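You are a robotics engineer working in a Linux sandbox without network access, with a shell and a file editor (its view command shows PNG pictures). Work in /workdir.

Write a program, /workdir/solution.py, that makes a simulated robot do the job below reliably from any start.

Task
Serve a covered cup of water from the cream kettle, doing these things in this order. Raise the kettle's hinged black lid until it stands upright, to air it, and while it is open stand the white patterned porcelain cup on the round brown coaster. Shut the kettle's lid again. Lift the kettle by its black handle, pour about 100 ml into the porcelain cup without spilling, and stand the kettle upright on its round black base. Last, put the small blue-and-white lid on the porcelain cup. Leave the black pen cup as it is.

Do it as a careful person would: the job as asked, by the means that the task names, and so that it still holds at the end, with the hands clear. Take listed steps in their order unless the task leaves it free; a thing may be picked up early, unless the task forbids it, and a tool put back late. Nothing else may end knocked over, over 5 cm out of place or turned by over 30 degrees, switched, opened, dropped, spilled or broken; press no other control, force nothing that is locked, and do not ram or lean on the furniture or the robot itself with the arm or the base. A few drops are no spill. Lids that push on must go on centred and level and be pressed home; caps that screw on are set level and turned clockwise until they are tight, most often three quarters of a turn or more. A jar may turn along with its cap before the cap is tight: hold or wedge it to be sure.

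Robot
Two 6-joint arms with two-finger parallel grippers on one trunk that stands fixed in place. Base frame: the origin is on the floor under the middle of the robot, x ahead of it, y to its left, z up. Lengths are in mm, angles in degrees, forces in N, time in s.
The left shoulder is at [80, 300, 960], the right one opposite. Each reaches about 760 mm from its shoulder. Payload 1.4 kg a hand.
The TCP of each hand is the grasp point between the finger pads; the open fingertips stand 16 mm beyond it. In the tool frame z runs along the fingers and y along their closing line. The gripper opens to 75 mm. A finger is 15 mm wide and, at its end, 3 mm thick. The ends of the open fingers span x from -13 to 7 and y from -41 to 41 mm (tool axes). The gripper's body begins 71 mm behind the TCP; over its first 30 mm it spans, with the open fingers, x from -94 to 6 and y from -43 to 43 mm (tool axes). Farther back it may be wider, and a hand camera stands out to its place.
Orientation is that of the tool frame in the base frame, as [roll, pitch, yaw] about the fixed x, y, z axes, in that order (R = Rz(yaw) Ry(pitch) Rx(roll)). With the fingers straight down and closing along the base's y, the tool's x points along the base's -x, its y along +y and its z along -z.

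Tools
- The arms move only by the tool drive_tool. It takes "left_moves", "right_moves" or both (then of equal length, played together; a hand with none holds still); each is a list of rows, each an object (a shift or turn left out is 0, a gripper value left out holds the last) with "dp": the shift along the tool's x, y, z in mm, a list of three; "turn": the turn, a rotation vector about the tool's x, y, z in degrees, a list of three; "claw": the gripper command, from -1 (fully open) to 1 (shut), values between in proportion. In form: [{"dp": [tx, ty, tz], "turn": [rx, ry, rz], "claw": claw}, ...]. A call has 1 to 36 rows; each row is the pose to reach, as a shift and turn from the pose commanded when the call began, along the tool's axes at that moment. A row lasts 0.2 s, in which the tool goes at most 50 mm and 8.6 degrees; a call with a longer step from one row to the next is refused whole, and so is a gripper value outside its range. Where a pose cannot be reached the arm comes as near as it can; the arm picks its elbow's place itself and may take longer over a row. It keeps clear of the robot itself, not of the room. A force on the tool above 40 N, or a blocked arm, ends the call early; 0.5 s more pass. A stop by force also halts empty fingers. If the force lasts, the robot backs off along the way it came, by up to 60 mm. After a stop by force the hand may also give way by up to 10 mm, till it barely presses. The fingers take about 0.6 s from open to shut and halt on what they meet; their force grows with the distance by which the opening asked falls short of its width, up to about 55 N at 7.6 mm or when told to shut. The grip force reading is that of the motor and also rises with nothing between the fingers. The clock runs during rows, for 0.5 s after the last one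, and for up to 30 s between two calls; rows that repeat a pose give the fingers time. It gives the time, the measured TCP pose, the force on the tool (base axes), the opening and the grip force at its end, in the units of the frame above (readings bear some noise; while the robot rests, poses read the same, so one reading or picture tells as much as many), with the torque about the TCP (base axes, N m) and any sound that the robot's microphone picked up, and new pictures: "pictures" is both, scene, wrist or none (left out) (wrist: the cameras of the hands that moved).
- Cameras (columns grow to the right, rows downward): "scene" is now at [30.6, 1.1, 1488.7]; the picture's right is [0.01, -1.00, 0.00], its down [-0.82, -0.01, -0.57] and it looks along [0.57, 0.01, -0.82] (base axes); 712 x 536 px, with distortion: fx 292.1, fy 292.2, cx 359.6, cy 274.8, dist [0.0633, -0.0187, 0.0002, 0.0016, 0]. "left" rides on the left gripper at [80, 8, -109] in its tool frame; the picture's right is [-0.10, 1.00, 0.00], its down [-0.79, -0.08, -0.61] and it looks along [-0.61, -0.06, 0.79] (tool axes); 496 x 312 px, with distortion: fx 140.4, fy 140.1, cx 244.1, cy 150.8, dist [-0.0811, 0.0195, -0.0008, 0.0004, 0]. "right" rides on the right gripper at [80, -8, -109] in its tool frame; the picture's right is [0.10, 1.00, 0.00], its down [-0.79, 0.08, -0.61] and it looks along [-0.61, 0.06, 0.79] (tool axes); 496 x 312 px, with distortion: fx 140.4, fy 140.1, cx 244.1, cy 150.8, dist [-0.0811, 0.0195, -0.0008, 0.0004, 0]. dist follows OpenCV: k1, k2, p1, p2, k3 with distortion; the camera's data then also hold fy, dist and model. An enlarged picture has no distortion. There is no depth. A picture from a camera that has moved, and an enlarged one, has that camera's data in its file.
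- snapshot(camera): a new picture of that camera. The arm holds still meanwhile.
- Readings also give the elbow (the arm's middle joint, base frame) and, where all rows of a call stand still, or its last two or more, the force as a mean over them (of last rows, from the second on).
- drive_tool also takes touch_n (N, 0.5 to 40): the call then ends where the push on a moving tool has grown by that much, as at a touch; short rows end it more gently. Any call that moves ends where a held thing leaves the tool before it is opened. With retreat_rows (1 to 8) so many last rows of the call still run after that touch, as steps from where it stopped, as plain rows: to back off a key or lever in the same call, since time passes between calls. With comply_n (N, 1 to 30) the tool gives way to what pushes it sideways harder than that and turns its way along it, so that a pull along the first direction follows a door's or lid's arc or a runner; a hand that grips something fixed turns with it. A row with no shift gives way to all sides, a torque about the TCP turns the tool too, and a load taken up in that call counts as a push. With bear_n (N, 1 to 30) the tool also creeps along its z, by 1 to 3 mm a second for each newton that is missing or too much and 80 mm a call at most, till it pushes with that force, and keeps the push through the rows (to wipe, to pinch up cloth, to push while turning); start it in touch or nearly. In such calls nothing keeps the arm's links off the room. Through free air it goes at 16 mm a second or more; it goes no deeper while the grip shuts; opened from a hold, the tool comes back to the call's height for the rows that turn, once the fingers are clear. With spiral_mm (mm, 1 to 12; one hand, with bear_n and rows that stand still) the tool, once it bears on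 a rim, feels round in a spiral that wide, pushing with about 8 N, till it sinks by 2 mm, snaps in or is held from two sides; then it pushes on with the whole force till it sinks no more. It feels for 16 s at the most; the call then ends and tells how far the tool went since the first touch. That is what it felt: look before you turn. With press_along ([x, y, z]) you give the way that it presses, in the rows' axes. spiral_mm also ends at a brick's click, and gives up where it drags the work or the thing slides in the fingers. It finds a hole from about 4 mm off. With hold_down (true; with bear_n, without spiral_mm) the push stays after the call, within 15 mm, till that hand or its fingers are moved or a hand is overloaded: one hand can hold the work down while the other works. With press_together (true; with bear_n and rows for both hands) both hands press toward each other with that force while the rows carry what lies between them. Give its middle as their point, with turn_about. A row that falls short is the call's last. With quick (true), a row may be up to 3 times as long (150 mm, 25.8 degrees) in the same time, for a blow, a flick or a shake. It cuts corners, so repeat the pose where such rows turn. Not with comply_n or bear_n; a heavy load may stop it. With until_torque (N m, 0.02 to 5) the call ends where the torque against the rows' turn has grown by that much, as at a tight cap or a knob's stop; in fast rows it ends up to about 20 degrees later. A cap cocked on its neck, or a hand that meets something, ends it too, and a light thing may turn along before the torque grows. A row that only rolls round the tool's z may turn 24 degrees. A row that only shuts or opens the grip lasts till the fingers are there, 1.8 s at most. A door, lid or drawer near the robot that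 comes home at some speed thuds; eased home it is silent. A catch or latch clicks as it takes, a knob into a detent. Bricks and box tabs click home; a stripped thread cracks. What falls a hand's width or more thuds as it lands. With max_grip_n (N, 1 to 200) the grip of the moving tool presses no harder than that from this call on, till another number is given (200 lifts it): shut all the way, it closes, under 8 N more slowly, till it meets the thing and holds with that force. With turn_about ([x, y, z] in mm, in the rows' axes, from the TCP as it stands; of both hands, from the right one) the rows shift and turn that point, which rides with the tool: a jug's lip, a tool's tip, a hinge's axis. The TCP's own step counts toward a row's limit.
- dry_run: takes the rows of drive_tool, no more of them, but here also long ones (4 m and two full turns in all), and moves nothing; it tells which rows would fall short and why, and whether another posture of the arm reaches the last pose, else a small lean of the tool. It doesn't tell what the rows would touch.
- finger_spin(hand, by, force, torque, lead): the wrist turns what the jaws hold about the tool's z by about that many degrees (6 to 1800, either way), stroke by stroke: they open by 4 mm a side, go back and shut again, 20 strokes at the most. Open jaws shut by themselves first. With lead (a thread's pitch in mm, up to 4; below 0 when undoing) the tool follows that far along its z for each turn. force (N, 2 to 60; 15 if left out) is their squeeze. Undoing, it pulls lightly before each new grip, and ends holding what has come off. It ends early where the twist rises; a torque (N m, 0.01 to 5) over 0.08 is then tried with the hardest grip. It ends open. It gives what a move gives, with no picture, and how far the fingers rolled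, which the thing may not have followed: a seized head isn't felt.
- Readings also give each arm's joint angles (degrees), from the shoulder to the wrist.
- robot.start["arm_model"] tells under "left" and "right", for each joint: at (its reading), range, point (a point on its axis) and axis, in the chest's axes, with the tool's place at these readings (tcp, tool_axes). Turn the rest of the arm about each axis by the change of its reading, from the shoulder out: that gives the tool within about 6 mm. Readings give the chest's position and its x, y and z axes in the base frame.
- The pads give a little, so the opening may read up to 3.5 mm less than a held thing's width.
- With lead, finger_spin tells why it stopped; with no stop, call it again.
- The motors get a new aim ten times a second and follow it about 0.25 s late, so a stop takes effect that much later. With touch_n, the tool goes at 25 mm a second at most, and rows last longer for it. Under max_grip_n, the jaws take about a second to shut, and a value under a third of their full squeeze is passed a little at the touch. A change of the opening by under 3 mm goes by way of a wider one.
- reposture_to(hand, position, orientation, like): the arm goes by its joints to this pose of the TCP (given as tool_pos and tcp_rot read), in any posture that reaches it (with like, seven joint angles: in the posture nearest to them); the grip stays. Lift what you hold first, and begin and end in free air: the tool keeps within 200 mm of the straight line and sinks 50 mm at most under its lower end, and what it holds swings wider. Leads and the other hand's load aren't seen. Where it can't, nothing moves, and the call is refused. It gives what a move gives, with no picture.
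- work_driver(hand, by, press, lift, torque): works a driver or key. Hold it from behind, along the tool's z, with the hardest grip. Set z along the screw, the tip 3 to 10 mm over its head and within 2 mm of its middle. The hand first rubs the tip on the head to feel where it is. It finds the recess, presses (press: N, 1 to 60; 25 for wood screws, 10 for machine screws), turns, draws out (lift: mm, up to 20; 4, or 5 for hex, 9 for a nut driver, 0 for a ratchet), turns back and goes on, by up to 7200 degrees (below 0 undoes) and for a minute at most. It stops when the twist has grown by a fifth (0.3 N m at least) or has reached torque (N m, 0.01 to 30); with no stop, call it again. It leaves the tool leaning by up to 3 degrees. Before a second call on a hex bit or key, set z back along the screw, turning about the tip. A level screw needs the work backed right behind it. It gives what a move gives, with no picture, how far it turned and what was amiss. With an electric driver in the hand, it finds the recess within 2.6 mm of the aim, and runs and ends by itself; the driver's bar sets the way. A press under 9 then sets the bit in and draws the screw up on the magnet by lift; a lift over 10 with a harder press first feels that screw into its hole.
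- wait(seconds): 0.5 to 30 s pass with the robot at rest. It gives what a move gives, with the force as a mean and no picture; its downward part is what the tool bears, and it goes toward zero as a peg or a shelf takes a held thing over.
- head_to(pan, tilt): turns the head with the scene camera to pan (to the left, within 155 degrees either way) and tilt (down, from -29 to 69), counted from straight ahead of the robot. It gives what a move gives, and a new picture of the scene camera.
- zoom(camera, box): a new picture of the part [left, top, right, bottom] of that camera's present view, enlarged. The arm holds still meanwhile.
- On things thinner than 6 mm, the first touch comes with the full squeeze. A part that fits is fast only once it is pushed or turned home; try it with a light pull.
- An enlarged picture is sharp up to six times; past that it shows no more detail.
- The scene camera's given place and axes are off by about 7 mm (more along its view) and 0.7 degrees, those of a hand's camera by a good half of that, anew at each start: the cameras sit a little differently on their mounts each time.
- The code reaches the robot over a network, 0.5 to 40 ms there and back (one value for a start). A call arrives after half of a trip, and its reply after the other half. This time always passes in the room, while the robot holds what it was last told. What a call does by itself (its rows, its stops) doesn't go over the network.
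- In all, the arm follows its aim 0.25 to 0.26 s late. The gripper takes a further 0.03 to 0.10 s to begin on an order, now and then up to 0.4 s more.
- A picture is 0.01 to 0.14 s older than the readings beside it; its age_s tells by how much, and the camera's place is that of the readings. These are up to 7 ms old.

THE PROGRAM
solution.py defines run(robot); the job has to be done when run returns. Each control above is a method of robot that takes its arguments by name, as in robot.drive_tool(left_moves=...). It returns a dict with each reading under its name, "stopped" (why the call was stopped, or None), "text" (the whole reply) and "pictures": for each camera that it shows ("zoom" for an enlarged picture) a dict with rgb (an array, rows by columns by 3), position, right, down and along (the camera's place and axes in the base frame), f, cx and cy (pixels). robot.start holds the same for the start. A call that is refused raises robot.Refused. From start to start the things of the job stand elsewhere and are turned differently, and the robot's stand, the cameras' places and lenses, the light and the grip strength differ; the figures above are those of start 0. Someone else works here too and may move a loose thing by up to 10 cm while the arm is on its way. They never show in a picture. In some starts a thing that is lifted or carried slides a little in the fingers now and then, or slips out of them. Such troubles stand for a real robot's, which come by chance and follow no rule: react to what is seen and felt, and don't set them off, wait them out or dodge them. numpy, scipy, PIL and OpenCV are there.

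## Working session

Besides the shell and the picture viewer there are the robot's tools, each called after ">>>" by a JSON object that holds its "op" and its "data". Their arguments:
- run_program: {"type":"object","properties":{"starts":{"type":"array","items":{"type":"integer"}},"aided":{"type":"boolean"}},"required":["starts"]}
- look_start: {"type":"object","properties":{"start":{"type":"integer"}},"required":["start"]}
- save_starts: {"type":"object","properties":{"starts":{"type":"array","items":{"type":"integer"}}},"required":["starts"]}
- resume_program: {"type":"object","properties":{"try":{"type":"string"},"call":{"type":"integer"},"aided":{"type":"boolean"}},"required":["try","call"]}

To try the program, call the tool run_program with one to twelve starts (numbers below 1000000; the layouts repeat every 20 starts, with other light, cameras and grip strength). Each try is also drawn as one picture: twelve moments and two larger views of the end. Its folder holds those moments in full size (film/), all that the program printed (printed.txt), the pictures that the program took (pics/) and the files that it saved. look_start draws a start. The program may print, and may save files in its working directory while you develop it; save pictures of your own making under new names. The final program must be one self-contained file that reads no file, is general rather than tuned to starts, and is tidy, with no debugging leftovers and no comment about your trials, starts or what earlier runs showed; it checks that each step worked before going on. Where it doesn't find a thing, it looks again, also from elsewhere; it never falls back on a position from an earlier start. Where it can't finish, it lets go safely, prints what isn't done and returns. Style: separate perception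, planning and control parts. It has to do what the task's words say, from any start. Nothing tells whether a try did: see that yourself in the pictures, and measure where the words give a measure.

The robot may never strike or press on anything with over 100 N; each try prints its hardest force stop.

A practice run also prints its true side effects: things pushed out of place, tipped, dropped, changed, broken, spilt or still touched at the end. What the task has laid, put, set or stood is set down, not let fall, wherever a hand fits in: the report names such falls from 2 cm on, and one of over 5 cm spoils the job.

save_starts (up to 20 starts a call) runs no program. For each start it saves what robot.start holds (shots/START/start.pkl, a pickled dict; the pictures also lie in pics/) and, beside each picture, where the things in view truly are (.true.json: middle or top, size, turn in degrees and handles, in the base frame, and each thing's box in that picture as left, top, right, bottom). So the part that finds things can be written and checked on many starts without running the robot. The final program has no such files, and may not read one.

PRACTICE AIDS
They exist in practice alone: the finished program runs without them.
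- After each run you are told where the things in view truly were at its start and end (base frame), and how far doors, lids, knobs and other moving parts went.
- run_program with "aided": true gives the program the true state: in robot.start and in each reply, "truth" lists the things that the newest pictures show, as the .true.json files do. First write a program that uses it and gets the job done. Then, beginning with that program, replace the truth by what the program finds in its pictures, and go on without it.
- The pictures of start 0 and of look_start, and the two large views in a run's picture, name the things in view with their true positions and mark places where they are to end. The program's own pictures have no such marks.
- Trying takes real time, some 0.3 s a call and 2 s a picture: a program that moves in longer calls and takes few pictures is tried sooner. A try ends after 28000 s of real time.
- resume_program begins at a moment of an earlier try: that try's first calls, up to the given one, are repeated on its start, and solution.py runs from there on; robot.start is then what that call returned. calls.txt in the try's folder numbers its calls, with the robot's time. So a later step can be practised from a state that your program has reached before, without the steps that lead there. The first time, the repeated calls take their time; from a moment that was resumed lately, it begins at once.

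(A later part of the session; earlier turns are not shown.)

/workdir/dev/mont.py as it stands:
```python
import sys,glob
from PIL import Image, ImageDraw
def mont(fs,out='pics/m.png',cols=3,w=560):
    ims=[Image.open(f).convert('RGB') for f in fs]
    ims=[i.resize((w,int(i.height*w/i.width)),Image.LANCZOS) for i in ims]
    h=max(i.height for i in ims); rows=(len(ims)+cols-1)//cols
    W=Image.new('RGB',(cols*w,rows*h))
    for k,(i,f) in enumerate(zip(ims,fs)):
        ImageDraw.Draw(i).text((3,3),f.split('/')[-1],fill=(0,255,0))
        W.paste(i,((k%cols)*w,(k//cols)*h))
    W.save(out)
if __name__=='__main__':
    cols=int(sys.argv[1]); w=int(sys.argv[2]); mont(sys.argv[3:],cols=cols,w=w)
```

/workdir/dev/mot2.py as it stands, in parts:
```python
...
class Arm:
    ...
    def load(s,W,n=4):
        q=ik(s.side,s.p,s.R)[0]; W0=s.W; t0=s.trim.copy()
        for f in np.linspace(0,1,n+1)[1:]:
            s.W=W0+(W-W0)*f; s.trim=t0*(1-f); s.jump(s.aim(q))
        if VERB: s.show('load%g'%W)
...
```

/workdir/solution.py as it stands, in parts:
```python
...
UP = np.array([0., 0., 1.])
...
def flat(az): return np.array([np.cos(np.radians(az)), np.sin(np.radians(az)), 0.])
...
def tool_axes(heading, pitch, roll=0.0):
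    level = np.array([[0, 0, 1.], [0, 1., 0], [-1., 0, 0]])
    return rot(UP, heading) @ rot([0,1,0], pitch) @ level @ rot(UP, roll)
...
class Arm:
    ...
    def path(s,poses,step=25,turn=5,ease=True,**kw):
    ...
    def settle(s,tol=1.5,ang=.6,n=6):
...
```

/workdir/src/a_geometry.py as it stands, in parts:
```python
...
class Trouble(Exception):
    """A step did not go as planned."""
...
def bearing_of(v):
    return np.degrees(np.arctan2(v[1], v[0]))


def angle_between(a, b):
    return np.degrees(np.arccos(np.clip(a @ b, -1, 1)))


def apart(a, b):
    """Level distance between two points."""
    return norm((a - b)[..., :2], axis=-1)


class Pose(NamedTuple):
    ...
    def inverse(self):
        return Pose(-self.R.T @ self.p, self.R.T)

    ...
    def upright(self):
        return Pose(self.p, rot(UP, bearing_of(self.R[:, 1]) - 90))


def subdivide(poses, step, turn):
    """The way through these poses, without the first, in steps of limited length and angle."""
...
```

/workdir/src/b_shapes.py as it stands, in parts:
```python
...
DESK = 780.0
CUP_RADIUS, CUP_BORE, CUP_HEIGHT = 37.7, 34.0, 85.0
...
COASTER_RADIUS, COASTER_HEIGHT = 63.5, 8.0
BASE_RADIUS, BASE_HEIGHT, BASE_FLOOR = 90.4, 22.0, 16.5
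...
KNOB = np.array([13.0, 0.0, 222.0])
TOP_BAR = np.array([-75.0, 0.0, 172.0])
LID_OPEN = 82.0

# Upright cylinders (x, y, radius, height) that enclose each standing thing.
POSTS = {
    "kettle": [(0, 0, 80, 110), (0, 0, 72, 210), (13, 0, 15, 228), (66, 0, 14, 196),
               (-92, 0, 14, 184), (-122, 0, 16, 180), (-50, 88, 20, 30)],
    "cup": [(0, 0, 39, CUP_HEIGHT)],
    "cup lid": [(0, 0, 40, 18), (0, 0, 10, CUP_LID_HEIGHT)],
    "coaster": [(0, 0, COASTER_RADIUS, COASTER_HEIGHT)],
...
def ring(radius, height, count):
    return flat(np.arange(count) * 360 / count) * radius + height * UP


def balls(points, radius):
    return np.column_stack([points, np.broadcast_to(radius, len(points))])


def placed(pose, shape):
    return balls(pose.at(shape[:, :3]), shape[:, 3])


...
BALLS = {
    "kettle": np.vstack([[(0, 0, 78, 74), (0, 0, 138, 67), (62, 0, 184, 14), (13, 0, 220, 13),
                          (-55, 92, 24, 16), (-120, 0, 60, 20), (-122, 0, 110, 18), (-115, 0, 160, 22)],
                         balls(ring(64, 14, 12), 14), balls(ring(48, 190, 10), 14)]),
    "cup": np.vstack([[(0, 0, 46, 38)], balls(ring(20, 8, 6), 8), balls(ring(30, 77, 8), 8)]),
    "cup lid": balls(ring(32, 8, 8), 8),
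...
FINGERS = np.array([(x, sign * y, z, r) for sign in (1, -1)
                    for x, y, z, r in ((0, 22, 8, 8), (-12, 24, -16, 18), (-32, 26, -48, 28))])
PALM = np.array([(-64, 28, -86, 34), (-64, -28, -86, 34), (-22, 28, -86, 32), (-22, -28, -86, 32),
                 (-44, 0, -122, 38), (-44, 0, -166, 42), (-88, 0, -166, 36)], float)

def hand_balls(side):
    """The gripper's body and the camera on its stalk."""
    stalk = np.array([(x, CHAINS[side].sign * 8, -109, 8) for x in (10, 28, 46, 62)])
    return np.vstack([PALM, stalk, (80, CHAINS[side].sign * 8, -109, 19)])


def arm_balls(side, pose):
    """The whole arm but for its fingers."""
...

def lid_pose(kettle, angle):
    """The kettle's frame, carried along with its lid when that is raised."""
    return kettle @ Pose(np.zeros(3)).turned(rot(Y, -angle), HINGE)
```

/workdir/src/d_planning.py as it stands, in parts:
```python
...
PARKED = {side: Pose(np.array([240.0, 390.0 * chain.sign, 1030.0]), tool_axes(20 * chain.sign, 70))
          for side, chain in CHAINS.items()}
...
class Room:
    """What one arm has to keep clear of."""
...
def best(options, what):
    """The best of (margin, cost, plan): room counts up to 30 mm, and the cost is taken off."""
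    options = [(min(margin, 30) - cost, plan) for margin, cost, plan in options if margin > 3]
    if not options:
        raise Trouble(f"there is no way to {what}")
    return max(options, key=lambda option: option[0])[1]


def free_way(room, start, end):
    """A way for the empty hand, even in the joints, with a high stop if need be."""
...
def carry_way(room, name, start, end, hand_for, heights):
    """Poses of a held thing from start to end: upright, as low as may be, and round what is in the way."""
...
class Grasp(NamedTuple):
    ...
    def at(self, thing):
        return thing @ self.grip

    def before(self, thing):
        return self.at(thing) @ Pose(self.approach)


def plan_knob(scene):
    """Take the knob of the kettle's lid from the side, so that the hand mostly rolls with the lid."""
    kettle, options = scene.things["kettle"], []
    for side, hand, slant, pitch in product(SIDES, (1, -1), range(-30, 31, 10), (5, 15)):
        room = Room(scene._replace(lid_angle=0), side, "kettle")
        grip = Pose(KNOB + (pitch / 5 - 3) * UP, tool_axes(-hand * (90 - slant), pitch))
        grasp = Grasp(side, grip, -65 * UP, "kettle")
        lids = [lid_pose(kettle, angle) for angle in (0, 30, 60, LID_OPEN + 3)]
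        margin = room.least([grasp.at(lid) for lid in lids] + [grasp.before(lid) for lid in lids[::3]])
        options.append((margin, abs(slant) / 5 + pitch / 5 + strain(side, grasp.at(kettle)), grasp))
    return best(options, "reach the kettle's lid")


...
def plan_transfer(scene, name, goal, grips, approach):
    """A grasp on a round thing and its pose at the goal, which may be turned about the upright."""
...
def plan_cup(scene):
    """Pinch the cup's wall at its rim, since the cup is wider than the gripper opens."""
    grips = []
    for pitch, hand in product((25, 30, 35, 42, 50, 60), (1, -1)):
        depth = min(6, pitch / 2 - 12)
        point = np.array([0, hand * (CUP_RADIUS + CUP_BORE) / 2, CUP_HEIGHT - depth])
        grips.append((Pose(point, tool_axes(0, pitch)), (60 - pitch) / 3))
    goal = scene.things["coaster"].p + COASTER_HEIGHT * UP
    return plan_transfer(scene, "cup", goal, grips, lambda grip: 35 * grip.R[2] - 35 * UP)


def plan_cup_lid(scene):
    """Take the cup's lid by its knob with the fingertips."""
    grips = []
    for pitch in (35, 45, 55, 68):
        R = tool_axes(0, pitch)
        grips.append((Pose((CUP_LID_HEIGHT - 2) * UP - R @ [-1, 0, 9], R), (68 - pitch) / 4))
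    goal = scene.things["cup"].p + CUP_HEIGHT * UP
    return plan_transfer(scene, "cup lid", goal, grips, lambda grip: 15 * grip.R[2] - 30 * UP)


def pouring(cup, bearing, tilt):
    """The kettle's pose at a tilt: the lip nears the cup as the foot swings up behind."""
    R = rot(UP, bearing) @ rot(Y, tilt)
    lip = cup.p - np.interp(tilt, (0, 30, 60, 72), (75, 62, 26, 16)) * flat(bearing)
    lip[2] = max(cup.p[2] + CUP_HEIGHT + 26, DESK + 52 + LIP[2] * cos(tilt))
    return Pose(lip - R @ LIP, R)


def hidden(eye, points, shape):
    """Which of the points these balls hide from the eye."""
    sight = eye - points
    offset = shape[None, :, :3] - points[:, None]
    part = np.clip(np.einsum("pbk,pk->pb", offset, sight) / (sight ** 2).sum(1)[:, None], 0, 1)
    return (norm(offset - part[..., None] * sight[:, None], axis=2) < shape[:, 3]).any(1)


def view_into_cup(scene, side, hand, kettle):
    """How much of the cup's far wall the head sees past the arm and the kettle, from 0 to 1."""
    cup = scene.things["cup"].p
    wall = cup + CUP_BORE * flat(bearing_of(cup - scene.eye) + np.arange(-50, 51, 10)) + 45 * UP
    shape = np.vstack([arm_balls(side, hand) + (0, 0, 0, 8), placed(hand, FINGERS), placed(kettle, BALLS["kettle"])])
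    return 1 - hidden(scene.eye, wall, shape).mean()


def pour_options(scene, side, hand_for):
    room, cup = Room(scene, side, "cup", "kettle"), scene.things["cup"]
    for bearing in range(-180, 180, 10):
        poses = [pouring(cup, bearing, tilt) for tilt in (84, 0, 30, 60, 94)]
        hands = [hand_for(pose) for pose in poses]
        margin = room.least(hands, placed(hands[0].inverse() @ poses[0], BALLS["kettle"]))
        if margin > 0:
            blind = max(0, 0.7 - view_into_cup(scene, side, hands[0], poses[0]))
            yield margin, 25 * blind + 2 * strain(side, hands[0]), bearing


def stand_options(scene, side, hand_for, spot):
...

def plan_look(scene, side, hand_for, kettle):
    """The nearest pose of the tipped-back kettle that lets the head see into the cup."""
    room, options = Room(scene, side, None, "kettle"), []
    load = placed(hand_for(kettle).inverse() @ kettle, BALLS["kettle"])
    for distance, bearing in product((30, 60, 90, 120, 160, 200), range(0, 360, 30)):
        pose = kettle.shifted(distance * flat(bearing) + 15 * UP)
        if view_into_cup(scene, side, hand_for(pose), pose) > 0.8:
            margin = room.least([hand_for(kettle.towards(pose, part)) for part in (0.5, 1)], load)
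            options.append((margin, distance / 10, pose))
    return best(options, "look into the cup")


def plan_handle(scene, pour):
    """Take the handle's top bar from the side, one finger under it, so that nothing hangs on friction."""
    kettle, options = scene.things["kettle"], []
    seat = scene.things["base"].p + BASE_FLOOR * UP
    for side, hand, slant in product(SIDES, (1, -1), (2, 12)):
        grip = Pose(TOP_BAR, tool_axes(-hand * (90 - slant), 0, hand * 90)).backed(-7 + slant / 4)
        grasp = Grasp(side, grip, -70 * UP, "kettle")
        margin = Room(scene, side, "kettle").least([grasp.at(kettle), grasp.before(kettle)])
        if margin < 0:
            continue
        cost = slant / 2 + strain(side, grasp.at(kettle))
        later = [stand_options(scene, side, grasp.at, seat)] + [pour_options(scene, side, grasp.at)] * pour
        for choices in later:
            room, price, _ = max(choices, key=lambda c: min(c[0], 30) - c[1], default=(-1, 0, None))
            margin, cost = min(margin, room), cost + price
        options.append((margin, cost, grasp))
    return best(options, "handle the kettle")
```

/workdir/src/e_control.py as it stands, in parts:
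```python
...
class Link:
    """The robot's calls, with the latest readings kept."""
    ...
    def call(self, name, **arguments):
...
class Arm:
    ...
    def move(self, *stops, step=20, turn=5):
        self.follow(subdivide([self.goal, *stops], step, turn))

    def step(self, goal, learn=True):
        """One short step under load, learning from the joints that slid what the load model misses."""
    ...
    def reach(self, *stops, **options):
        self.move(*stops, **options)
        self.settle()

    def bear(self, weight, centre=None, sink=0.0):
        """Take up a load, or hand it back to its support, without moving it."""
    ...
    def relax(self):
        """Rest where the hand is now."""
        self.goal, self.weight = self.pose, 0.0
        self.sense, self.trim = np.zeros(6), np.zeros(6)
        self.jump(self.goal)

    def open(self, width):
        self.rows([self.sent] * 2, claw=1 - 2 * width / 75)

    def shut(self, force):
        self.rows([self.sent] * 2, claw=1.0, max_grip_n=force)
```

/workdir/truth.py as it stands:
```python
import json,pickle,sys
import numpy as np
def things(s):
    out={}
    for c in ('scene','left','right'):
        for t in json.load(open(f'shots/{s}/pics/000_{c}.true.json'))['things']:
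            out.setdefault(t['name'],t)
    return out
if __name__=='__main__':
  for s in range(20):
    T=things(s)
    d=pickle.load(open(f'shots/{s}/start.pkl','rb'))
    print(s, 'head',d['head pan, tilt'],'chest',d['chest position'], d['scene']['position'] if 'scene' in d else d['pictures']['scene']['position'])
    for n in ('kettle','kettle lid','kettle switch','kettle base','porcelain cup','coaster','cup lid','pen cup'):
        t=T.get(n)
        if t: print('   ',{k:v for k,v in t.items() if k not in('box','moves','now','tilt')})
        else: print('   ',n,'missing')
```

View /workdir/start0/pics/000_scene.png

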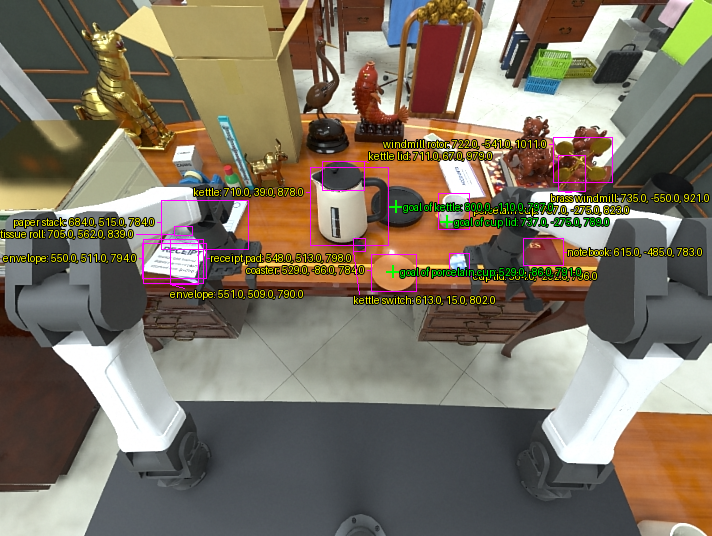

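```bash
cd /workdir && df -h . | tail -1 && du -sh runs && python3 -c "
import json
for t in json.load(open('shots/0/pics/000_scene.true.json'))['things']:
    if t['name'] in ('kettle','kettle lid','kettle switch','kettle base','porcelain cup','coaster','cup lid','pen cup'): print(t)
    else: print(t['name'],t.get('centre'),t.get('size'))
" && cat runs/024_start0/pics/116_zoom.json && cat runs/024_start0/pics/117_left.json && python3 dev/mont.py 3 496 runs/024_start0/pics/{092_left,117_left,130_left,116_zoom,129_zoom,136_zoom}.png
```

```text
/dev/vda        252G  1.7G   80G   3% /
235M	runs
{'name': 'kettle lid', 'centre': [711.0, 67.0, 979.0], 'handles': [[710.0, 83.0, 1002.0]], 'moves': 'turns', 'axis': [1.0, 0.0, 0.0], 'pivot': [710.0, 8.0, 979.0], 'now': -0.0, 'shut_open': [0.0, 82.0], 'box': [322, 161, 364, 190]}
{'name': 'porcelain cup', 'centre': [737.0, -275.0, 823.0], 'size': [76.0, 74.0, 85.0], 'yaw': -134.0, 'tilt': 0, 'foot_top_z': [780.0, 865.0], 'box': [438, 193, 469, 229]}
{'name': 'coaster', 'centre': [529.0, -86.0, 784.0], 'size': [128.0, 125.0, 8.0], 'yaw': 170.0, 'tilt': 0, 'foot_top_z': [780.0, 788.0], 'box': [371, 254, 416, 291]}
{'name': 'kettle', 'centre': [710.0, 39.0, 878.0], 'size': [219.0, 156.0, 196.0], 'yaw': -90.0, 'tilt': 0, 'foot_top_z': [780.0, 976.0], 'handles': [[710.0, -55.0, 893.0]], 'box': [310, 167, 388, 245]}
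{'name': 'kettle base', 'top': [800.0, -110.0, 797.0], 'size': [20.0, 20.0], 'yaw': 90.0}
{'name': 'cup lid', 'centre': [564.0, -292.0, 796.0], 'size': [80.0, 80.0, 32.0], 'yaw': 179.0, 'tilt': 0, 'foot_top_z': [780.0, 812.0], 'box': [449, 253, 469, 276]}
{'name': 'pen cup', 'centre': [615.0, -435.0, 836.0], 'size': [72.0, 70.0, 100.0], 'yaw': -90.0, 'tilt': 0, 'foot_top_z': [786.0, 886.0]}
receipt pad [548.0, 513.0, 798.0] [210.0, 100.0, 4.0]
envelope [550.0, 511.0, 794.0] [220.0, 110.0, 4.0]
envelope [551.0, 509.0, 790.0] [220.0, 110.0, 4.0]
notebook [615.0, -485.0, 783.0] [170.0, 100.0, 6.0]
{'name': 'kettle switch', 'centre': [613.0, 15.0, 802.0], 'handles': [[609.0, 12.0, 806.0]], 'moves': 'turns', 'axis': [0.5, -0.87, 0.0], 'pivot': [647.0, 34.0, 802.0], 'now': -0.0, 'shut_open': [0.0, 14.0], 'box': [353, 238, 365, 251]}
paper stack [684.0, 515.0, 784.0] [200.0, 280.0, 8.0]
tissue roll [705.0, 562.0, 839.0] [96.0, 91.0, 102.0]
brass windmill [735.0, -550.0, 921.0] [56.0, 56.0, 190.0]
windmill rotor [722.0, -541.0, 1011.0] None
{"position": [37.8, -11.7, 1498.9], "right": [-0.1379, -0.9904, -0.0001], "down": [-0.7357, 0.1025, -0.6695], "along": [0.6632, -0.0923, -0.7428], "f": 2315.8, "cx": 353.1, "cy": 102.1, "age_s": 0.021}{"position": [375.9, 153.8, 1020.0], "right": [0.7058, 0.7063, 0.0548], "down": [0.2317, -0.3033, 0.9243], "along": [0.6695, -0.6396, -0.3777], "f": 140.4, "cx": 244.1, "cy": 150.8, "fy": 140.1, "dist": [-0.0811, 0.0195, -0.0008, 0.0004, 0], "model": "radial", "age_s": 0.025}
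```

View /workdir/pics/m.png

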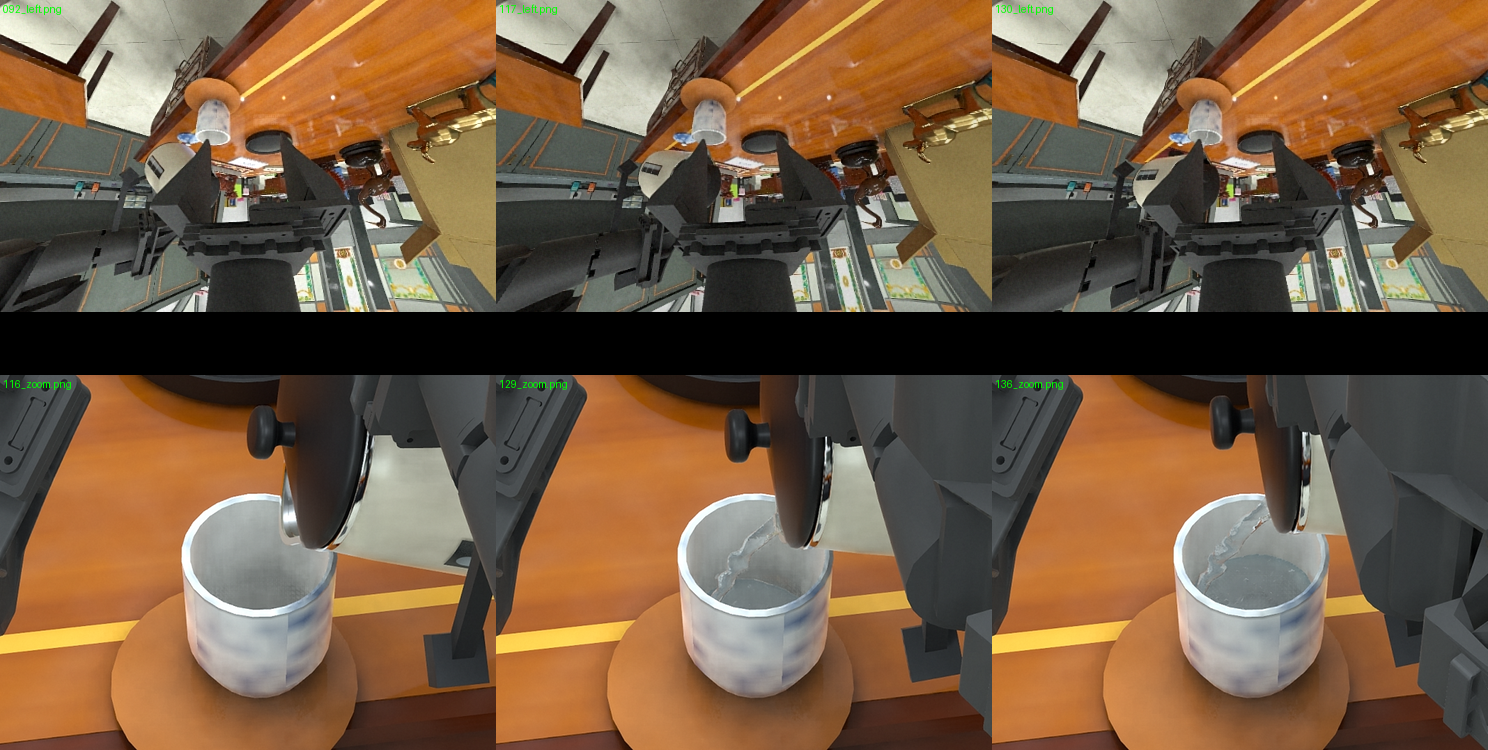

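```bash
cd /workdir && python3 - <<'E'
import re
# ---- shapes: Scene lives with the shapes
s=open('src/b_shapes.py').read()
s=s.rstrip()+'''


class Scene(NamedTuple):
    """Where the things stand, how far the kettle's lid is raised, and where the head is."""
    things: dict
    lid_angle: float
    eye: np.ndarray

    def frame(self, name):
        return lid_pose(self.things["kettle"], self.lid_angle) if name == "kettle lid" else self.things[name]

    def having(self, name, pose):
        return self._replace(things={**self.things, name: pose})

    def shifted(self, shift):
        return self._replace(things={name: pose.shifted(shift) for name, pose in self.things.items()})

    def under(self, point, name):
        """What the named thing would rest on at this point; None is the desk."""
        support, radius, _ = SUPPORTS.get(name, (None, 0, 0))
        return support if support in self.things and apart(point, self.things[support].p) < radius else None

    def seat(self, name):
        """Where the named thing's foot belongs."""
        support, _, height = SUPPORTS[name]
        return self.things[support].p + height * UP


'''
s=s.replace('''LID_OPEN = 82.0
''','''LID_OPEN = 82.0

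# What each thing is to be stood on, with that support's radius and height.
SUPPORTS = {"cup": ("coaster", COASTER_RADIUS, COASTER_HEIGHT),
            "kettle": ("base", BASE_RADIUS, BASE_FLOOR),
            "cup lid": ("cup", CUP_RADIUS, CUP_HEIGHT)}
''')
open('src/b_shapes.py','w').write(s)

s=open('src/d_planning.py').read()
s=s.replace('''        grasp = Grasp(side, grip, -65 * UP, "kettle")''','''        grasp = Grasp(side, grip, -65 * UP, "kettle lid")''')
s=s.replace('''    goal = scene.things["coaster"].p + COASTER_HEIGHT * UP
    return plan_transfer(scene, "cup", goal, grips,''','''    return plan_transfer(scene, "cup", scene.seat("cup"), grips,''')
s=s.replace('''    goal = scene.things["cup"].p + CUP_HEIGHT * UP
    return plan_transfer(scene, "cup lid", goal, grips,''','''    return plan_transfer(scene, "cup lid", scene.seat("cup lid"), grips,''')
s=s.replace('''    seat = scene.things["base"].p + BASE_FLOOR * UP
''','''    seat = scene.seat("kettle")
''')
a=s.index('def hidden('); b=s.index('def view_into_cup')
s=s[:a]+s[b:]
a=s.index('def view_into_cup'); b=s.index('def pour_options')
s=s[:a]+'''def pourer_balls(side, hand, kettle):
    return np.vstack([arm_balls(side, hand), placed(hand, FINGERS), placed(kettle, BALLS["kettle"])])


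def view_into_cup(eye, cup, shape):
    """How much of the cup's far wall is seen past these balls, from 0 to 1."""
    wall = cup.p + CUP_BORE * flat(bearing_of(cup.p - eye) + np.arange(-50, 51, 10)) + 45 * UP
    return 1 - hidden(eye, wall, shape + (0, 0, 0, 6)).mean()


'''+s[b:]
s=s.replace('''view_into_cup(scene, side, hands[0], poses[0]))''','''view_into_cup(scene.eye, cup, pourer_balls(side, hands[0], poses[0])))''')
a=s.index('def plan_look'); b=s.index('def plan_handle')
s=s[:a]+'''def plan_watch(scene, side, pourer):
    """A pose from which the free hand's camera looks into the cup, clear of the pourer's balls."""
    room, cup, options = Room(scene, side), scene.things["cup"], []
    for bearing, slope, distance in product(range(0, 360, 15), (48, 55), (230, 280, 330)):
        eye = cup.p + CUP_HEIGHT * UP + distance * (cos(slope) * flat(bearing) + sin(slope) * UP)
        sight = view_into_cup(eye, cup, pourer)
        for pitch, skew in product((70, 85), (-40, 0, 40)) if sight > 0.7 else ():
            R = tool_axes(bearing + 180 + skew, pitch)
            hand = Pose(eye - R @ camera_mount(side), R)
            margin = room.margin(hand)
            if margin > 0:
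                shape = np.vstack([arm_balls(side, hand), placed(hand, FINGERS)])
                gap = (norm(shape[:, None, :3] - pourer[:, :3], axis=2) - shape[:, 3:] - pourer[:, 3]).min()
                options.append((min(margin, gap - 30), distance / 30 + abs(skew) / 10 - 20 * sight, hand))
    return best(options, "watch the cup")


'''+s[b:]
open('src/d_planning.py','w').write(s)

s=open('src/b_shapes.py').read()
s=s.replace('''def hand_balls(side):
    """The gripper's body and the camera on its stalk."""
    stalk = np.array([(x, CHAINS[side].sign * 8, -109, 8) for x in (10, 28, 46, 62)])
    return np.vstack([PALM, stalk, (80, CHAINS[side].sign * 8, -109, 19)])
''','''def camera_mount(side):
    return np.array([80.0, 8.0 * CHAINS[side].sign, -109.0])


def hand_balls(side):
    """The gripper's body and the camera on its stalk."""
    return np.vstack([PALM, balls(camera_mount(side) - np.outer((70, 52, 34, 18, 0), X), (8, 8, 8, 8, 19))])
''')
s=s.replace('''def lid_pose(''','''def hidden(eye, points, shape):
    """Which of the points these balls hide from the eye."""
    sight = eye - points
    offset = shape[None, :, :3] - points[:, None]
    part = np.clip(np.einsum("pbk,pk->pb", offset, sight) / (sight ** 2).sum(1)[:, None], 0, 1)
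    return (norm(offset - part[..., None] * sight[:, None], axis=2) < shape[:, 3]).any(1)


def lid_pose(''')
open('src/b_shapes.py','w').write(s)
E
cat > src/f_job.py <<'E'
# ======================================================================================
# The job
# ======================================================================================

class Handling(NamedTuple):
    opening: float
    force: float
    widths: tuple  # the least and the most that the gripper reads with a sound hold
    weight: float
    centre: tuple  # of the weight, in the thing's frame


HANDLING = {
    "kettle lid": Handling(48, 12, (10, 30), 0.0, (0, 0, 0)),
    "cup": Handling(40, 25, (2.5, 14), 2.2, (0, 0, 40)),
    "kettle": Handling(46, 200, (17, 34), 11.5, (-16, 0, 70)),
    "cup lid": Handling(44, 20, (8, 22), 0.8, (0, 0, 10)),
}
PORTION = 100.0  # ml


class Hold:
    """A thing in a hand. It ties the hand's readings to where the head sees the thing."""

    def __init__(self, arm, name, grip, shift):
        self.arm, self.name, self.grip = arm, name, grip
        self.shift, self.twist = shift, np.eye(3)

    def hand_for(self, thing):
        hand = thing @ self.grip
        return Pose(hand.p - self.shift, self.twist.T @ hand.R)

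    def thing_at(self, hand):
        return Pose(hand.p + self.shift, self.twist @ hand.R) @ self.grip.inverse()

    @property
    def pose(self):
        return self.thing_at(self.arm.pose)

    def seen_at(self, thing):
        hand, read = thing @ self.grip, self.arm.pose
        self.shift, self.twist = hand.p - read.p, hand.R @ read.R.T


class Job:
    def __init__(self, robot):
        self.link = Link(robot)
        self.arms = {side: Arm(self.link, side) for side in SIDES}
        self.eyes = Eyes(self.link)
        self.scene = self.grasp = self.hold = None
        self.aired = False
        self.served = 0.0

    def steps(self):
        """Each step with the test that it is done."""
        return [("raise the kettle's lid", lambda: self.swing_lid(LID_OPEN + 3), lambda: self.scene.lid_angle > 74),
                ("stand the cup on the coaster", lambda: self.transfer(plan_cup), lambda: self.seated("cup", 18)),
                ("shut the kettle's lid", lambda: self.swing_lid(-1), lambda: self.scene.lid_angle < 4),
                ("pour the water", self.serve, lambda: self.served > 0.88 * PORTION),
                ("stand the kettle on its base", self.serve, lambda: self.seated("kettle", 12)),
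                ("put the lid on the cup", lambda: self.transfer(plan_cup_lid), lambda: self.seated("cup lid", 6))]

    def seated(self, name, tolerance):
        return apart(self.scene.things[name].p, self.scene.seat(name)) < tolerance

    def do(self):
        left = self.steps()
        try:
            self.get_ready()
            while left:
                self.insist(*left[0])
                del left[0]
        except Trouble as trouble:
            print(f"Stopped, because {trouble}. Not done: {'; '.join(step[0] for step in left)}.")
        else:
            print(f"Done: the covered cup holds about {self.served:.0f} ml.")

    def insist(self, what, act, done):
        for _ in range(5):
            if done():
                return
            try:
                act()
            except Trouble as trouble:
                print(f"While trying to {what}: {trouble}.")
            self.let_go()
            self.scene = self.eyes.survey(self.scene)
        if not done():
            raise Trouble(f"five tries to {what} failed")

    def get_ready(self):
        for side, arm in self.arms.items():
            arm.move(arm.goal.shifted(100 * UP), PARKED[side], step=30)
            self.eyes.calibrate(side)
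        self.scene = self.eyes.survey(None)

    # ---- taking and letting go

    def take(self, grasp):
        """Close in on a thing under the hand's camera and grip it."""
        arm, name, handling = self.arms[grasp.side], grasp.target, HANDLING[grasp.target]
        planned = seen = self.scene.frame(name)
        arm.open(handling.opening)
        arm.follow(free_way(Room(self.scene, grasp.side), arm.goal, grasp.before(planned)))
        self.grasp = grasp
        arm.settle()
        for part, leeway in ((1.0, 35), (0.45, 15), (0.0, 8)):
            guess, seen = seen, self.eyes.close_up(grasp.side, name, seen, self.scene)
            if norm(grasp.at(seen).p - grasp.at(guess).p) > leeway:
                raise Trouble(f"the {name} is not where it was")
            arm.reach(grasp.at(seen) @ Pose(part * grasp.approach))
        arm.shut(handling.force)
        self.feel(arm, name)
        grip = seen.inverse() @ arm.goal
        self.hold = Hold(arm, name, grip, (planned @ grip).p - arm.goal.p)
        self.hold.seen_at(planned)

    def feel(self, arm, name):
        least, most = HANDLING[name].widths
        if not least < arm.width < most:
            self.hold = None
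            raise Trouble(f"the {name} is not in the fingers")

    def lift(self, height):
        hold, handling = self.hold, HANDLING[self.hold.name]
        start = hold.pose
        hold.arm.bear(handling.weight, hold.grip.inverse().at(handling.centre))
        self.convey([start.shifted(height * UP)], step=10)
        self.observe()

    def observe(self):
        """See how the held thing lies in the fingers, and where that puts it."""
        hold = self.hold
        self.feel(hold.arm, hold.name)
        hold.grip = self.eyes.grip(hold.arm.side, hold.name, hold.grip)
        hold.seen_at(self.eyes.follow(hold.name, hold.pose, self.scene))

    def convey(self, stops, step=20, turn=4):
        """Take the held thing through these poses."""
        hold, arm = self.hold, self.hold.arm
        way = subdivide([hold.thing_at(arm.goal), *stops], step, turn)
        if arm.weight > arm.HEAVY:
            for count, pose in enumerate(way, 1):
                width = arm.width
                arm.step(hold.hand_for(pose))
                if abs(arm.width - width) > 0.8 or count % 6 == 0:
                    self.observe()
        else:
            arm.follow([hold.hand_for(pose) for pose in way])
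        arm.settle()
        self.feel(arm, hold.name)

    def carry(self, end, heights):
        hold = self.hold
        room = Room(self.scene, hold.arm.side, self.scene.under(end.p, hold.name), hold.name)
        self.convey(carry_way(room, hold.name, hold.pose, end, hold.hand_for, heights)[1:])
        self.observe()

    def set_down(self, goal):
        hold, arm = self.hold, self.hold.arm
        heavy = arm.weight > arm.HEAVY
        self.convey([goal.shifted(12 * UP)], step=8)
        self.observe()
        self.convey([goal.shifted(8 * UP)], step=8)
        for pose in subdivide([goal.shifted(8 * UP), goal.shifted(-4 * UP)], 5, 4):
            arm.step(hold.hand_for(pose), learn=False)
        arm.bear(0.0, sink=10 * heavy)
        arm.relax()
        self.hold = None

    def let_go(self):
        """Set down what is held, open, back away and park."""
        if self.hold and HANDLING[self.hold.name].weight:
            pose = self.hold.pose.upright()
            self.set_down(Pose(np.append(pose.p[:2], DESK), pose.R))
        self.hold = None
        if self.grasp:
            arm = self.arms[self.grasp.side]
            arm.relax()
            arm.open(HANDLING[self.grasp.target].opening)
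            arm.move(arm.goal @ Pose(self.grasp.approach), step=15)
            self.grasp = None
        for side, arm in self.arms.items():
            if arm.goal.gap(PARKED[side])[0] > 30:
                arm.follow(free_way(Room(self.scene, side), arm.goal, PARKED[side]))

    # ---- the steps

    def swing_lid(self, angle):
        self.take(plan_knob(self.scene))
        kettle, hold = self.scene.things["kettle"], self.hold
        angles = np.linspace(self.scene.lid_angle, angle, 22)[1:]
        hold.arm.follow([hold.hand_for(lid_pose(kettle, now)) for now in angles])
        hold.arm.settle()
        self.scene = self.scene._replace(lid_angle=angle)

    def transfer(self, plan):
        """Move a small thing on to its support."""
        grasp, goal = plan(self.scene)
        name = grasp.target
        self.take(grasp)
        self.lift(20)
        self.place(name, goal.R, (20, 35, 60, 110, 135))

    def place(self, name, turn, heights):
        support = SUPPORTS[name][0]
        for _ in range(4):
            goal = Pose(self.scene.seat(name), turn)
            self.carry(goal.shifted(22 * UP), heights)
            self.scene = self.scene.having(support, self.eyes.locate(support, self.scene, self.hold))
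            if apart(self.scene.seat(name), goal.p) < 15:
                goal = Pose(self.scene.seat(name), turn)
                self.set_down(goal)
                self.scene = self.scene.having(name, goal)
                return
        raise Trouble(f"the {support} does not stay put")

    def serve(self):
        thirsty = self.served < 0.88 * PORTION
        self.take(plan_handle(self.scene, thirsty))
        self.lift(45)
        hold = self.hold
        if thirsty:
            self.pour()
        seat = self.scene.seat("kettle")
        stand = best(stand_options(self.scene, hold.arm.side, hold.hand_for, seat), "stand the kettle on its base")
        self.place("kettle", stand.R, (50, 75, 125))

    def pour(self):
        hold, side = self.hold, self.hold.arm.side
        bearing = best(pour_options(self.scene, side, hold.hand_for), "pour")
        cup = self.scene.things["cup"]
        self.carry(pouring(cup, bearing, 0), (50, 75, 125))
        camera = self.post_watch(cup, bearing)
        self.convey([pouring(cup, bearing, tilt) for tilt in (30, 60)])
        self.observe()
        tilt = 60
        try:
            while self.served < 0.94 * PORTION:
                tilt += 3 if tilt < 72 else 1.0
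                if tilt > 96:
                    raise Trouble("the kettle gives no more water")
                hold.arm.step(hold.hand_for(pouring(cup, bearing, tilt)))
                self.observe()
                self.served = self.eyes.water(camera, cup)
        finally:
            self.convey([pouring(cup, bearing, tilt) for tilt in (tilt - 8, 60, 30, 0)])
            self.observe()
            self.eyes.water(camera, cup)
            if camera != "scene":
                watcher = self.arms[camera]
                watcher.follow(free_way(Room(self.scene.having("kettle", hold.pose), camera), watcher.goal, PARKED[camera]))

    def post_watch(self, cup, bearing):
        """The camera that will see into the cup: the head's, or else that of the free hand, brought near."""
        hold, side = self.hold, self.hold.arm.side
        poses = [pouring(cup, bearing, tilt) for tilt in (84, 60, 30, 0)]
        shapes = [pourer_balls(side, hold.hand_for(pose), pose) for pose in poses]
        if view_into_cup(self.scene.eye, cup, shapes[0]) > 0.6:
            return "scene"
        free = SIDES[1 - SIDES.index(side)]
        scene = self.scene.having("kettle", hold.pose)
        watcher = self.arms[free]
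        watcher.follow(free_way(Room(scene, free), watcher.goal, plan_watch(scene, free, np.vstack(shapes))))
        return free


def run(robot):
    Job(robot).do()
E
cat > src/c_perception.py <<'E'
# ======================================================================================
# Perception
# ======================================================================================

class Eyes:
    pass


E
cat > dev/hook_truth.py <<'E'


# ---------------------------------------------------------------- dev: truth-fed eyes that record a dataset
import pickle
np.set_printoptions(precision=1, suppress=True, linewidth=200)
TNAME={'cup':'porcelain cup','base':'kettle base'}
KPTS={('kettle','centre'):(-31,0,98),('kettle','handles'):(-125,0,113),('kettle lid','pivot'):(-62,0,199),('kettle switch','pivot'):(-36,63,22)}
def true_things(truth):
    T={t['name']:t for t in truth}; out={}
    a=[];b=[]
    pts=dict(KPTS)
    if 'kettle lid' in T:
        out['angle']=T['kettle lid']['now']
        pts[('kettle lid','handles')]=lid_pose(Pose(np.zeros(3)),out['angle']).at(KNOB)
    for (n,k),v in pts.items():
        if n in T and k in T[n]: a.append(v); b.append(np.ravel(T[n][k]))
    if len(a)>=3:
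        a=np.array(a,float); b=np.array(b,float)
        R=Rotation.align_vectors(b-b.mean(0),a-a.mean(0))[0].as_matrix()
        out['kettle']=Pose(b.mean(0)-R@a.mean(0),R)
    for n,h in (('cup',42.5),('cup lid',16),('coaster',4),('pen cup',56)):
        t=T.get(TNAME.get(n,n))
        if t: out[n]=Pose(np.array(t['centre'])-h*UP); out[n+' tilt']=t.get('tilt',0)
    if 'kettle base' in T: out['base']=Pose(np.array(T['kettle base']['top'])-17*UP)
    return out
def plain(v):
    if isinstance(v,Pose): return ('Pose',v.p,v.R)
    if isinstance(v,Scene): return ('Scene',plain(v.things),v.lid_angle,v.eye)
    if isinstance(v,dict): return {k:plain(x) for k,x in v.items()}
    return v
LOG=[]
def pproj(p,Xs):
    d=np.array(Xs,float)-p['position']; z=np.maximum(d@p['along'],20)
    x,y=d@p['right']/z,d@p['down']/z
    k=p.get('dist',np.zeros(5)); r=np.minimum(x*x+y*y,4); g=1+k[0]*r+k[1]*r*r
    return np.stack([p['cx']+p['f']*x*g,p['cy']+p['f']*y*g],-1)
class Eyes:
    def __init__(s,link):
        s.link=link; s.T=true_things(link.robot.start['truth']); s.full={}; s.n=0; s.ml=0
    def keep(s,r):
        if 'truth' in r: s.T.update(true_things(r['truth']))
        return r
    def snap(s,cam):
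        p=s.keep(s.link.call('snapshot',camera=cam))['pictures'][cam]; s.full[cam]=p; return p
    def zoom(s,cam,pts,pad):
        p=s.full[cam]; uv=pproj(p,pts); h,w=p['rgb'].shape[:2]
        lo=np.clip(uv.min(0)-pad,0,[w-30,h-30]); hi=np.clip(uv.max(0)+pad,lo+30,[w,h])
        return s.keep(s.link.call('zoom',camera=cam,box=[int(v) for v in (*lo,*hi)]))['pictures']['zoom']
    def log(s,kind,pics,**kw):
        pics=[{k:(cv2.imencode('.png',v)[1] if k=='rgb' else v) for k,v in p.items()} for p in pics]
        rd={k:v for k,v in s.link.reading.items() if k not in('pictures','truth','text')}
        s.n+=1
        pickle.dump(dict(kind=kind,pics=pics,truth=plain(s.T),reading=rd,**plain(kw)),open('d%03d_%s.pkl'%(s.n,kind),'wb'))
    def hull(s,name,pose):
        return np.vstack([pose.at(ring(r,z,8)+(x,y,0)) for x,y,r,h in POSTS[name] for z in (0,h)])
    def calibrate(s,side):
        p=s.snap(side); H=s.link.hand(side)
        z=s.zoom(side,H.at([(6,45,16),(6,-45,16),(-20,45,-30),(6,-45,-30),(6,45,-30)]),10)
        s.log('calibrate',[p,z],side=side)
    def survey(s,scene):
        if scene is None:
            s.full['scene']=s.keep(s.link.call('head_to',pan=0,tilt=48))['pictures']['scene']
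        pics=[s.snap('scene'),s.zoom('scene',[(330,450,780),(330,-500,780),(950,0,1000),(950,-500,780)],0)]
        names=('kettle','cup','cup lid','coaster','base','pen cup')
        for n in names[:5 if scene is None else 3]:
            pts=s.hull(n,s.T[n])
            if n=='kettle': pts=np.vstack([pts,s.T[n].at([-62,0,310])])
            pics.append(s.zoom('scene',pts,10))
        s.log('survey',pics)
        print(s.link.reading['t'],'survey angle',s.T['angle'],{n:tuple(int(v) for v in s.T[n].p) for n in names[:4]})
        th={n:s.T[n] for n in names if n in s.T}; th['kettle']=th['kettle'].upright()
        return Scene(th,s.T['angle'],np.array(s.full['scene']['position']))
    def close_up(s,side,name,guess,scene):
        p=s.snap(side); pics=[p]
        n='kettle' if name=='kettle lid' else name
        pts=s.hull(n,scene.things[n])
        if n=='kettle': pts=np.vstack([pts,scene.things[n].at([-62,0,320])])
        pics.append(s.zoom(side,pts,20))
        s.log('close',pics,side=side,name=name,guess=guess,scene=scene)
        return lid_pose(s.T['kettle'].upright(),s.T['angle']) if name=='kettle lid' else s.T[name].upright() if name=='kettle' else Pose(s.T[name].p,guess.R)
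    def grip(s,side,name,grip):
        pics=[s.snap(side)]; H=s.link.hand(side)
        if name!='kettle': pics.append(s.zoom(side,s.hull(name,H@grip.inverse()),35))
        s.log('grip',pics,side=side,name=name,grip=grip)
        s.side=side
        return grip
    def follow(s,name,guess,scene):
        z=s.zoom('scene',s.hull(name,guess),12)
        s.log('follow',[z],name=name,guess=guess,scene=scene,side=s.side)
        t=s.T[name] if name=='kettle' else Pose(s.T[name].p,guess.R)
        H=s.link.hand(s.side); G=t.inverse()@H
        if norm(t.p-guess.p)>5 or name!='kettle':
            print('  ',s.link.reading['t'],name,'off',t.p-guess.p,'tilt',round(angle_between(t.R[:,2],UP)) if name=='kettle' else s.T[name+' tilt'],'tcp in thing',G.p,'w',s.link.width(s.side))
        return t
    def locate(s,name,scene,hold):
        z=s.zoom('scene',s.hull(name,scene.things[name]),45)
        s.log('locate',[z],name=name,scene=scene,side=hold.arm.side,held=hold.pose)
        return s.T[name]
    def water(s,camera,cup):
        if camera!='scene': s.snap(camera)
        z=s.zoom(camera,s.hull('cup',cup),4 if camera=='scene' else 22)
        tilt=angle_between(s.T['kettle'].R[:,2],UP)
        s.ml=max(s.ml,(tilt-79.5)*19)
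        s.log('water',[z],camera=camera,cup=cup)
        if s.ml>0: print('  ',s.link.reading['t'],'water',camera,round(tilt,1))
        return s.ml
E
cat > build.sh <<'E'
#!/bin/bash
cd /workdir; cat src/*.py > solution.py
for h in "$@"; do cat dev/hook_$h.py >> solution.py; done
E
chmod +x build.sh && ./build.sh truth && cat > dev/plantest.py <<'E'
import sys,time,pickle
sys.path.insert(0,'/workdir')
exec(open('/workdir/solution.py').read())
from truth import things
for s in map(int,sys.argv[1:]):
    T=true_things(things(s).values()); th={n:T[n] for n in ('kettle','cup','cup lid','coaster','base','pen cup') if n in T}; th['kettle']=th['kettle'].upright()
    sc=Scene(th,0,np.array([35,0,1495.])); t=time.time(); out=[]
    def d(g,thing):
        h=g.at(thing); return '%s h%.0f p%.0f'%(g.side[0],bearing_of(h.R[:,2]),np.degrees(np.arcsin(-h.R[2,2])))
    try:
        g=plan_knob(sc); out.append('knob '+d(g,sc.things['kettle']))
        sc=sc._replace(lid_angle=82); g,goal=plan_cup(sc); out.append('cup '+d(g,sc.things['cup'])+'>'+d(g,goal))
        w=carry_way(Room(sc,g.side,'coaster','cup'),'cup',sc.things['cup'].shifted(20*UP),goal.shifted(22*UP),g.at,(20,35,60,110,135)); out.append('z%.0f'%(w[2].p[2]-780))
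        sc=sc.having('cup',goal); plan_knob(sc); sc=sc._replace(lid_angle=0)
        g=plan_handle(sc,True); out.append('handle '+d(g,sc.things['kettle']))
        b=best(pour_options(sc,g.side,g.at),'pour'); P=pouring(goal,b,84); v=view_into_cup(sc.eye,goal,pourer_balls(g.side,g.at(P),P)); out.append('b%d v%.1f'%(b,v))
        w=carry_way(Room(sc,g.side,None,'kettle'),'kettle',sc.things['kettle'].shifted(45*UP),pouring(goal,b,0),g.at,(50,75,125)); out.append('z%.0f'%(w[2].p[2]-780))
        if v<=.6:
            sh=np.vstack([pourer_balls(g.side,g.at(pouring(goal,b,t_)),pouring(goal,b,t_)) for t_ in (84,60,30,0)])
            h=plan_watch(sc.having('kettle',pouring(goal,b,0)),'right' if g.side=='left' else 'left',sh); out.append('watch %s'%(h.p-goal.p))
        st=best(stand_options(sc,g.side,g.at,sc.seat('kettle')),'stand'); out.append('stand b%.0f'%bearing_of(st.R[:,0]))
        w=carry_way(Room(sc,g.side,'base','kettle'),'kettle',pouring(goal,b,0),st.shifted(22*UP),g.at,(50,75,125)); out.append('z%.0f'%(w[2].p[2]-780))
        sc=sc.having('kettle',st); g,goal=plan_cup_lid(sc); out.append('lid '+d(g,sc.things['cup lid'])+'>'+d(g,goal))
        w=carry_way(Room(sc,g.side,'cup','cup lid'),'cup lid',sc.things['cup lid'].shifted(20*UP),goal.shifted(22*UP),g.at,(20,35,60,110,135)); out.append('z%.0f'%(w[2].p[2]-780))
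    except Trouble as e: out.append('TROUBLE %s'%e)
    print(s,' | '.join(out),'%.0fs'%(time.time()-t),flush=True)
E
python3 dev/plantest.py $(seq 0 19)
```

```text
0 knob r h20 p5 | cup r h2 p30>r h25 p30 | z23 | handle r h12 p-0 | b130 v1.0 | z50 | stand b70 | z52 | lid r h1 p68>r h25 p68 | z44 1s
1 knob r h20 p15 | cup r h2 p35>r h17 p35 | z23 | handle r h2 p-0 | b130 v1.0 | z50 | stand b90 | z52 | lid r h1 p55>r h17 p55 | z44 1s
2 knob r h20 p5 | cup r h2 p42>r h18 p42 | z23 | handle r h12 p-0 | b80 v1.0 | z125 | stand b70 | z125 | lid r h2 p68>r h18 p68 | z44 1s
3 knob l h0 p15 | cup l h-25 p42>l h-18 p42 | z23 | handle l h2 p-0 | b40 v0.0 | z125 | TROUBLE there is no way to watch the cup 1s
4 knob l h0 p15 | cup r h12 p50>r h29 p50 | z23 | handle r h2 p-0 | b130 v1.0 | z50 | stand b90 | z52 | lid r h19 p55>r h29 p55 | z44 1s
5 knob l h0 p15 | cup r h6 p42>r h24 p42 | z23 | handle r h2 p-0 | b130 v1.0 | z50 | stand b90 | z52 | lid r h11 p55>r h24 p55 | z44 1s
6 knob l h0 p15 | cup r h18 p42>r h35 p42 | z23 | handle l h12 p-0 | b10 v0.0 | z125 | TROUBLE there is no way to watch the cup 1s
7 knob l h0 p15 | cup r h33 p25>r h44 p25 | z23 | handle l h12 p-0 | b60 v0.2 | z125 | TROUBLE there is no way to watch the cup 1s
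8 knob l h0 p15 | cup l h-28 p50>l h-16 p50 | z23 | handle l h12 p-0 | b70 v0.1 | z125 | TROUBLE there is no way to watch the cup 1s
9 knob r h20 p5 | cup r h3 p30>r h22 p30 | z23 | handle r h12 p-0 | b90 v1.0 | z125 | stand b70 | z125 | lid r h5 p55>r h22 p55 | z44 1s
10 knob l h0 p15 | cup r h6 p35>r h21 p35 | z23 | handle r h12 p-0 | b130 v1.0 | z50 | stand b90 | z52 | lid r h6 p55>r h21 p55 | z44 1s
11 knob r h20 p5 | cup r h18 p50>r h26 p50 | z60 | handle r h12 p-0 | b100 v1.0 | z75 | stand b70 | z75 | lid r h12 p55>r h26 p55 | z55 1sTraceback (most recent call last):
  File "/workdir/dev/plantest.py", line 15, in <module>
    g=plan_handle(sc,True); out.append('handle '+d(g,sc.things['kettle']))
  File "<string>", line 537, in plan_handle
  File "<string>", line 295, in seat
KeyError: 'base'
```

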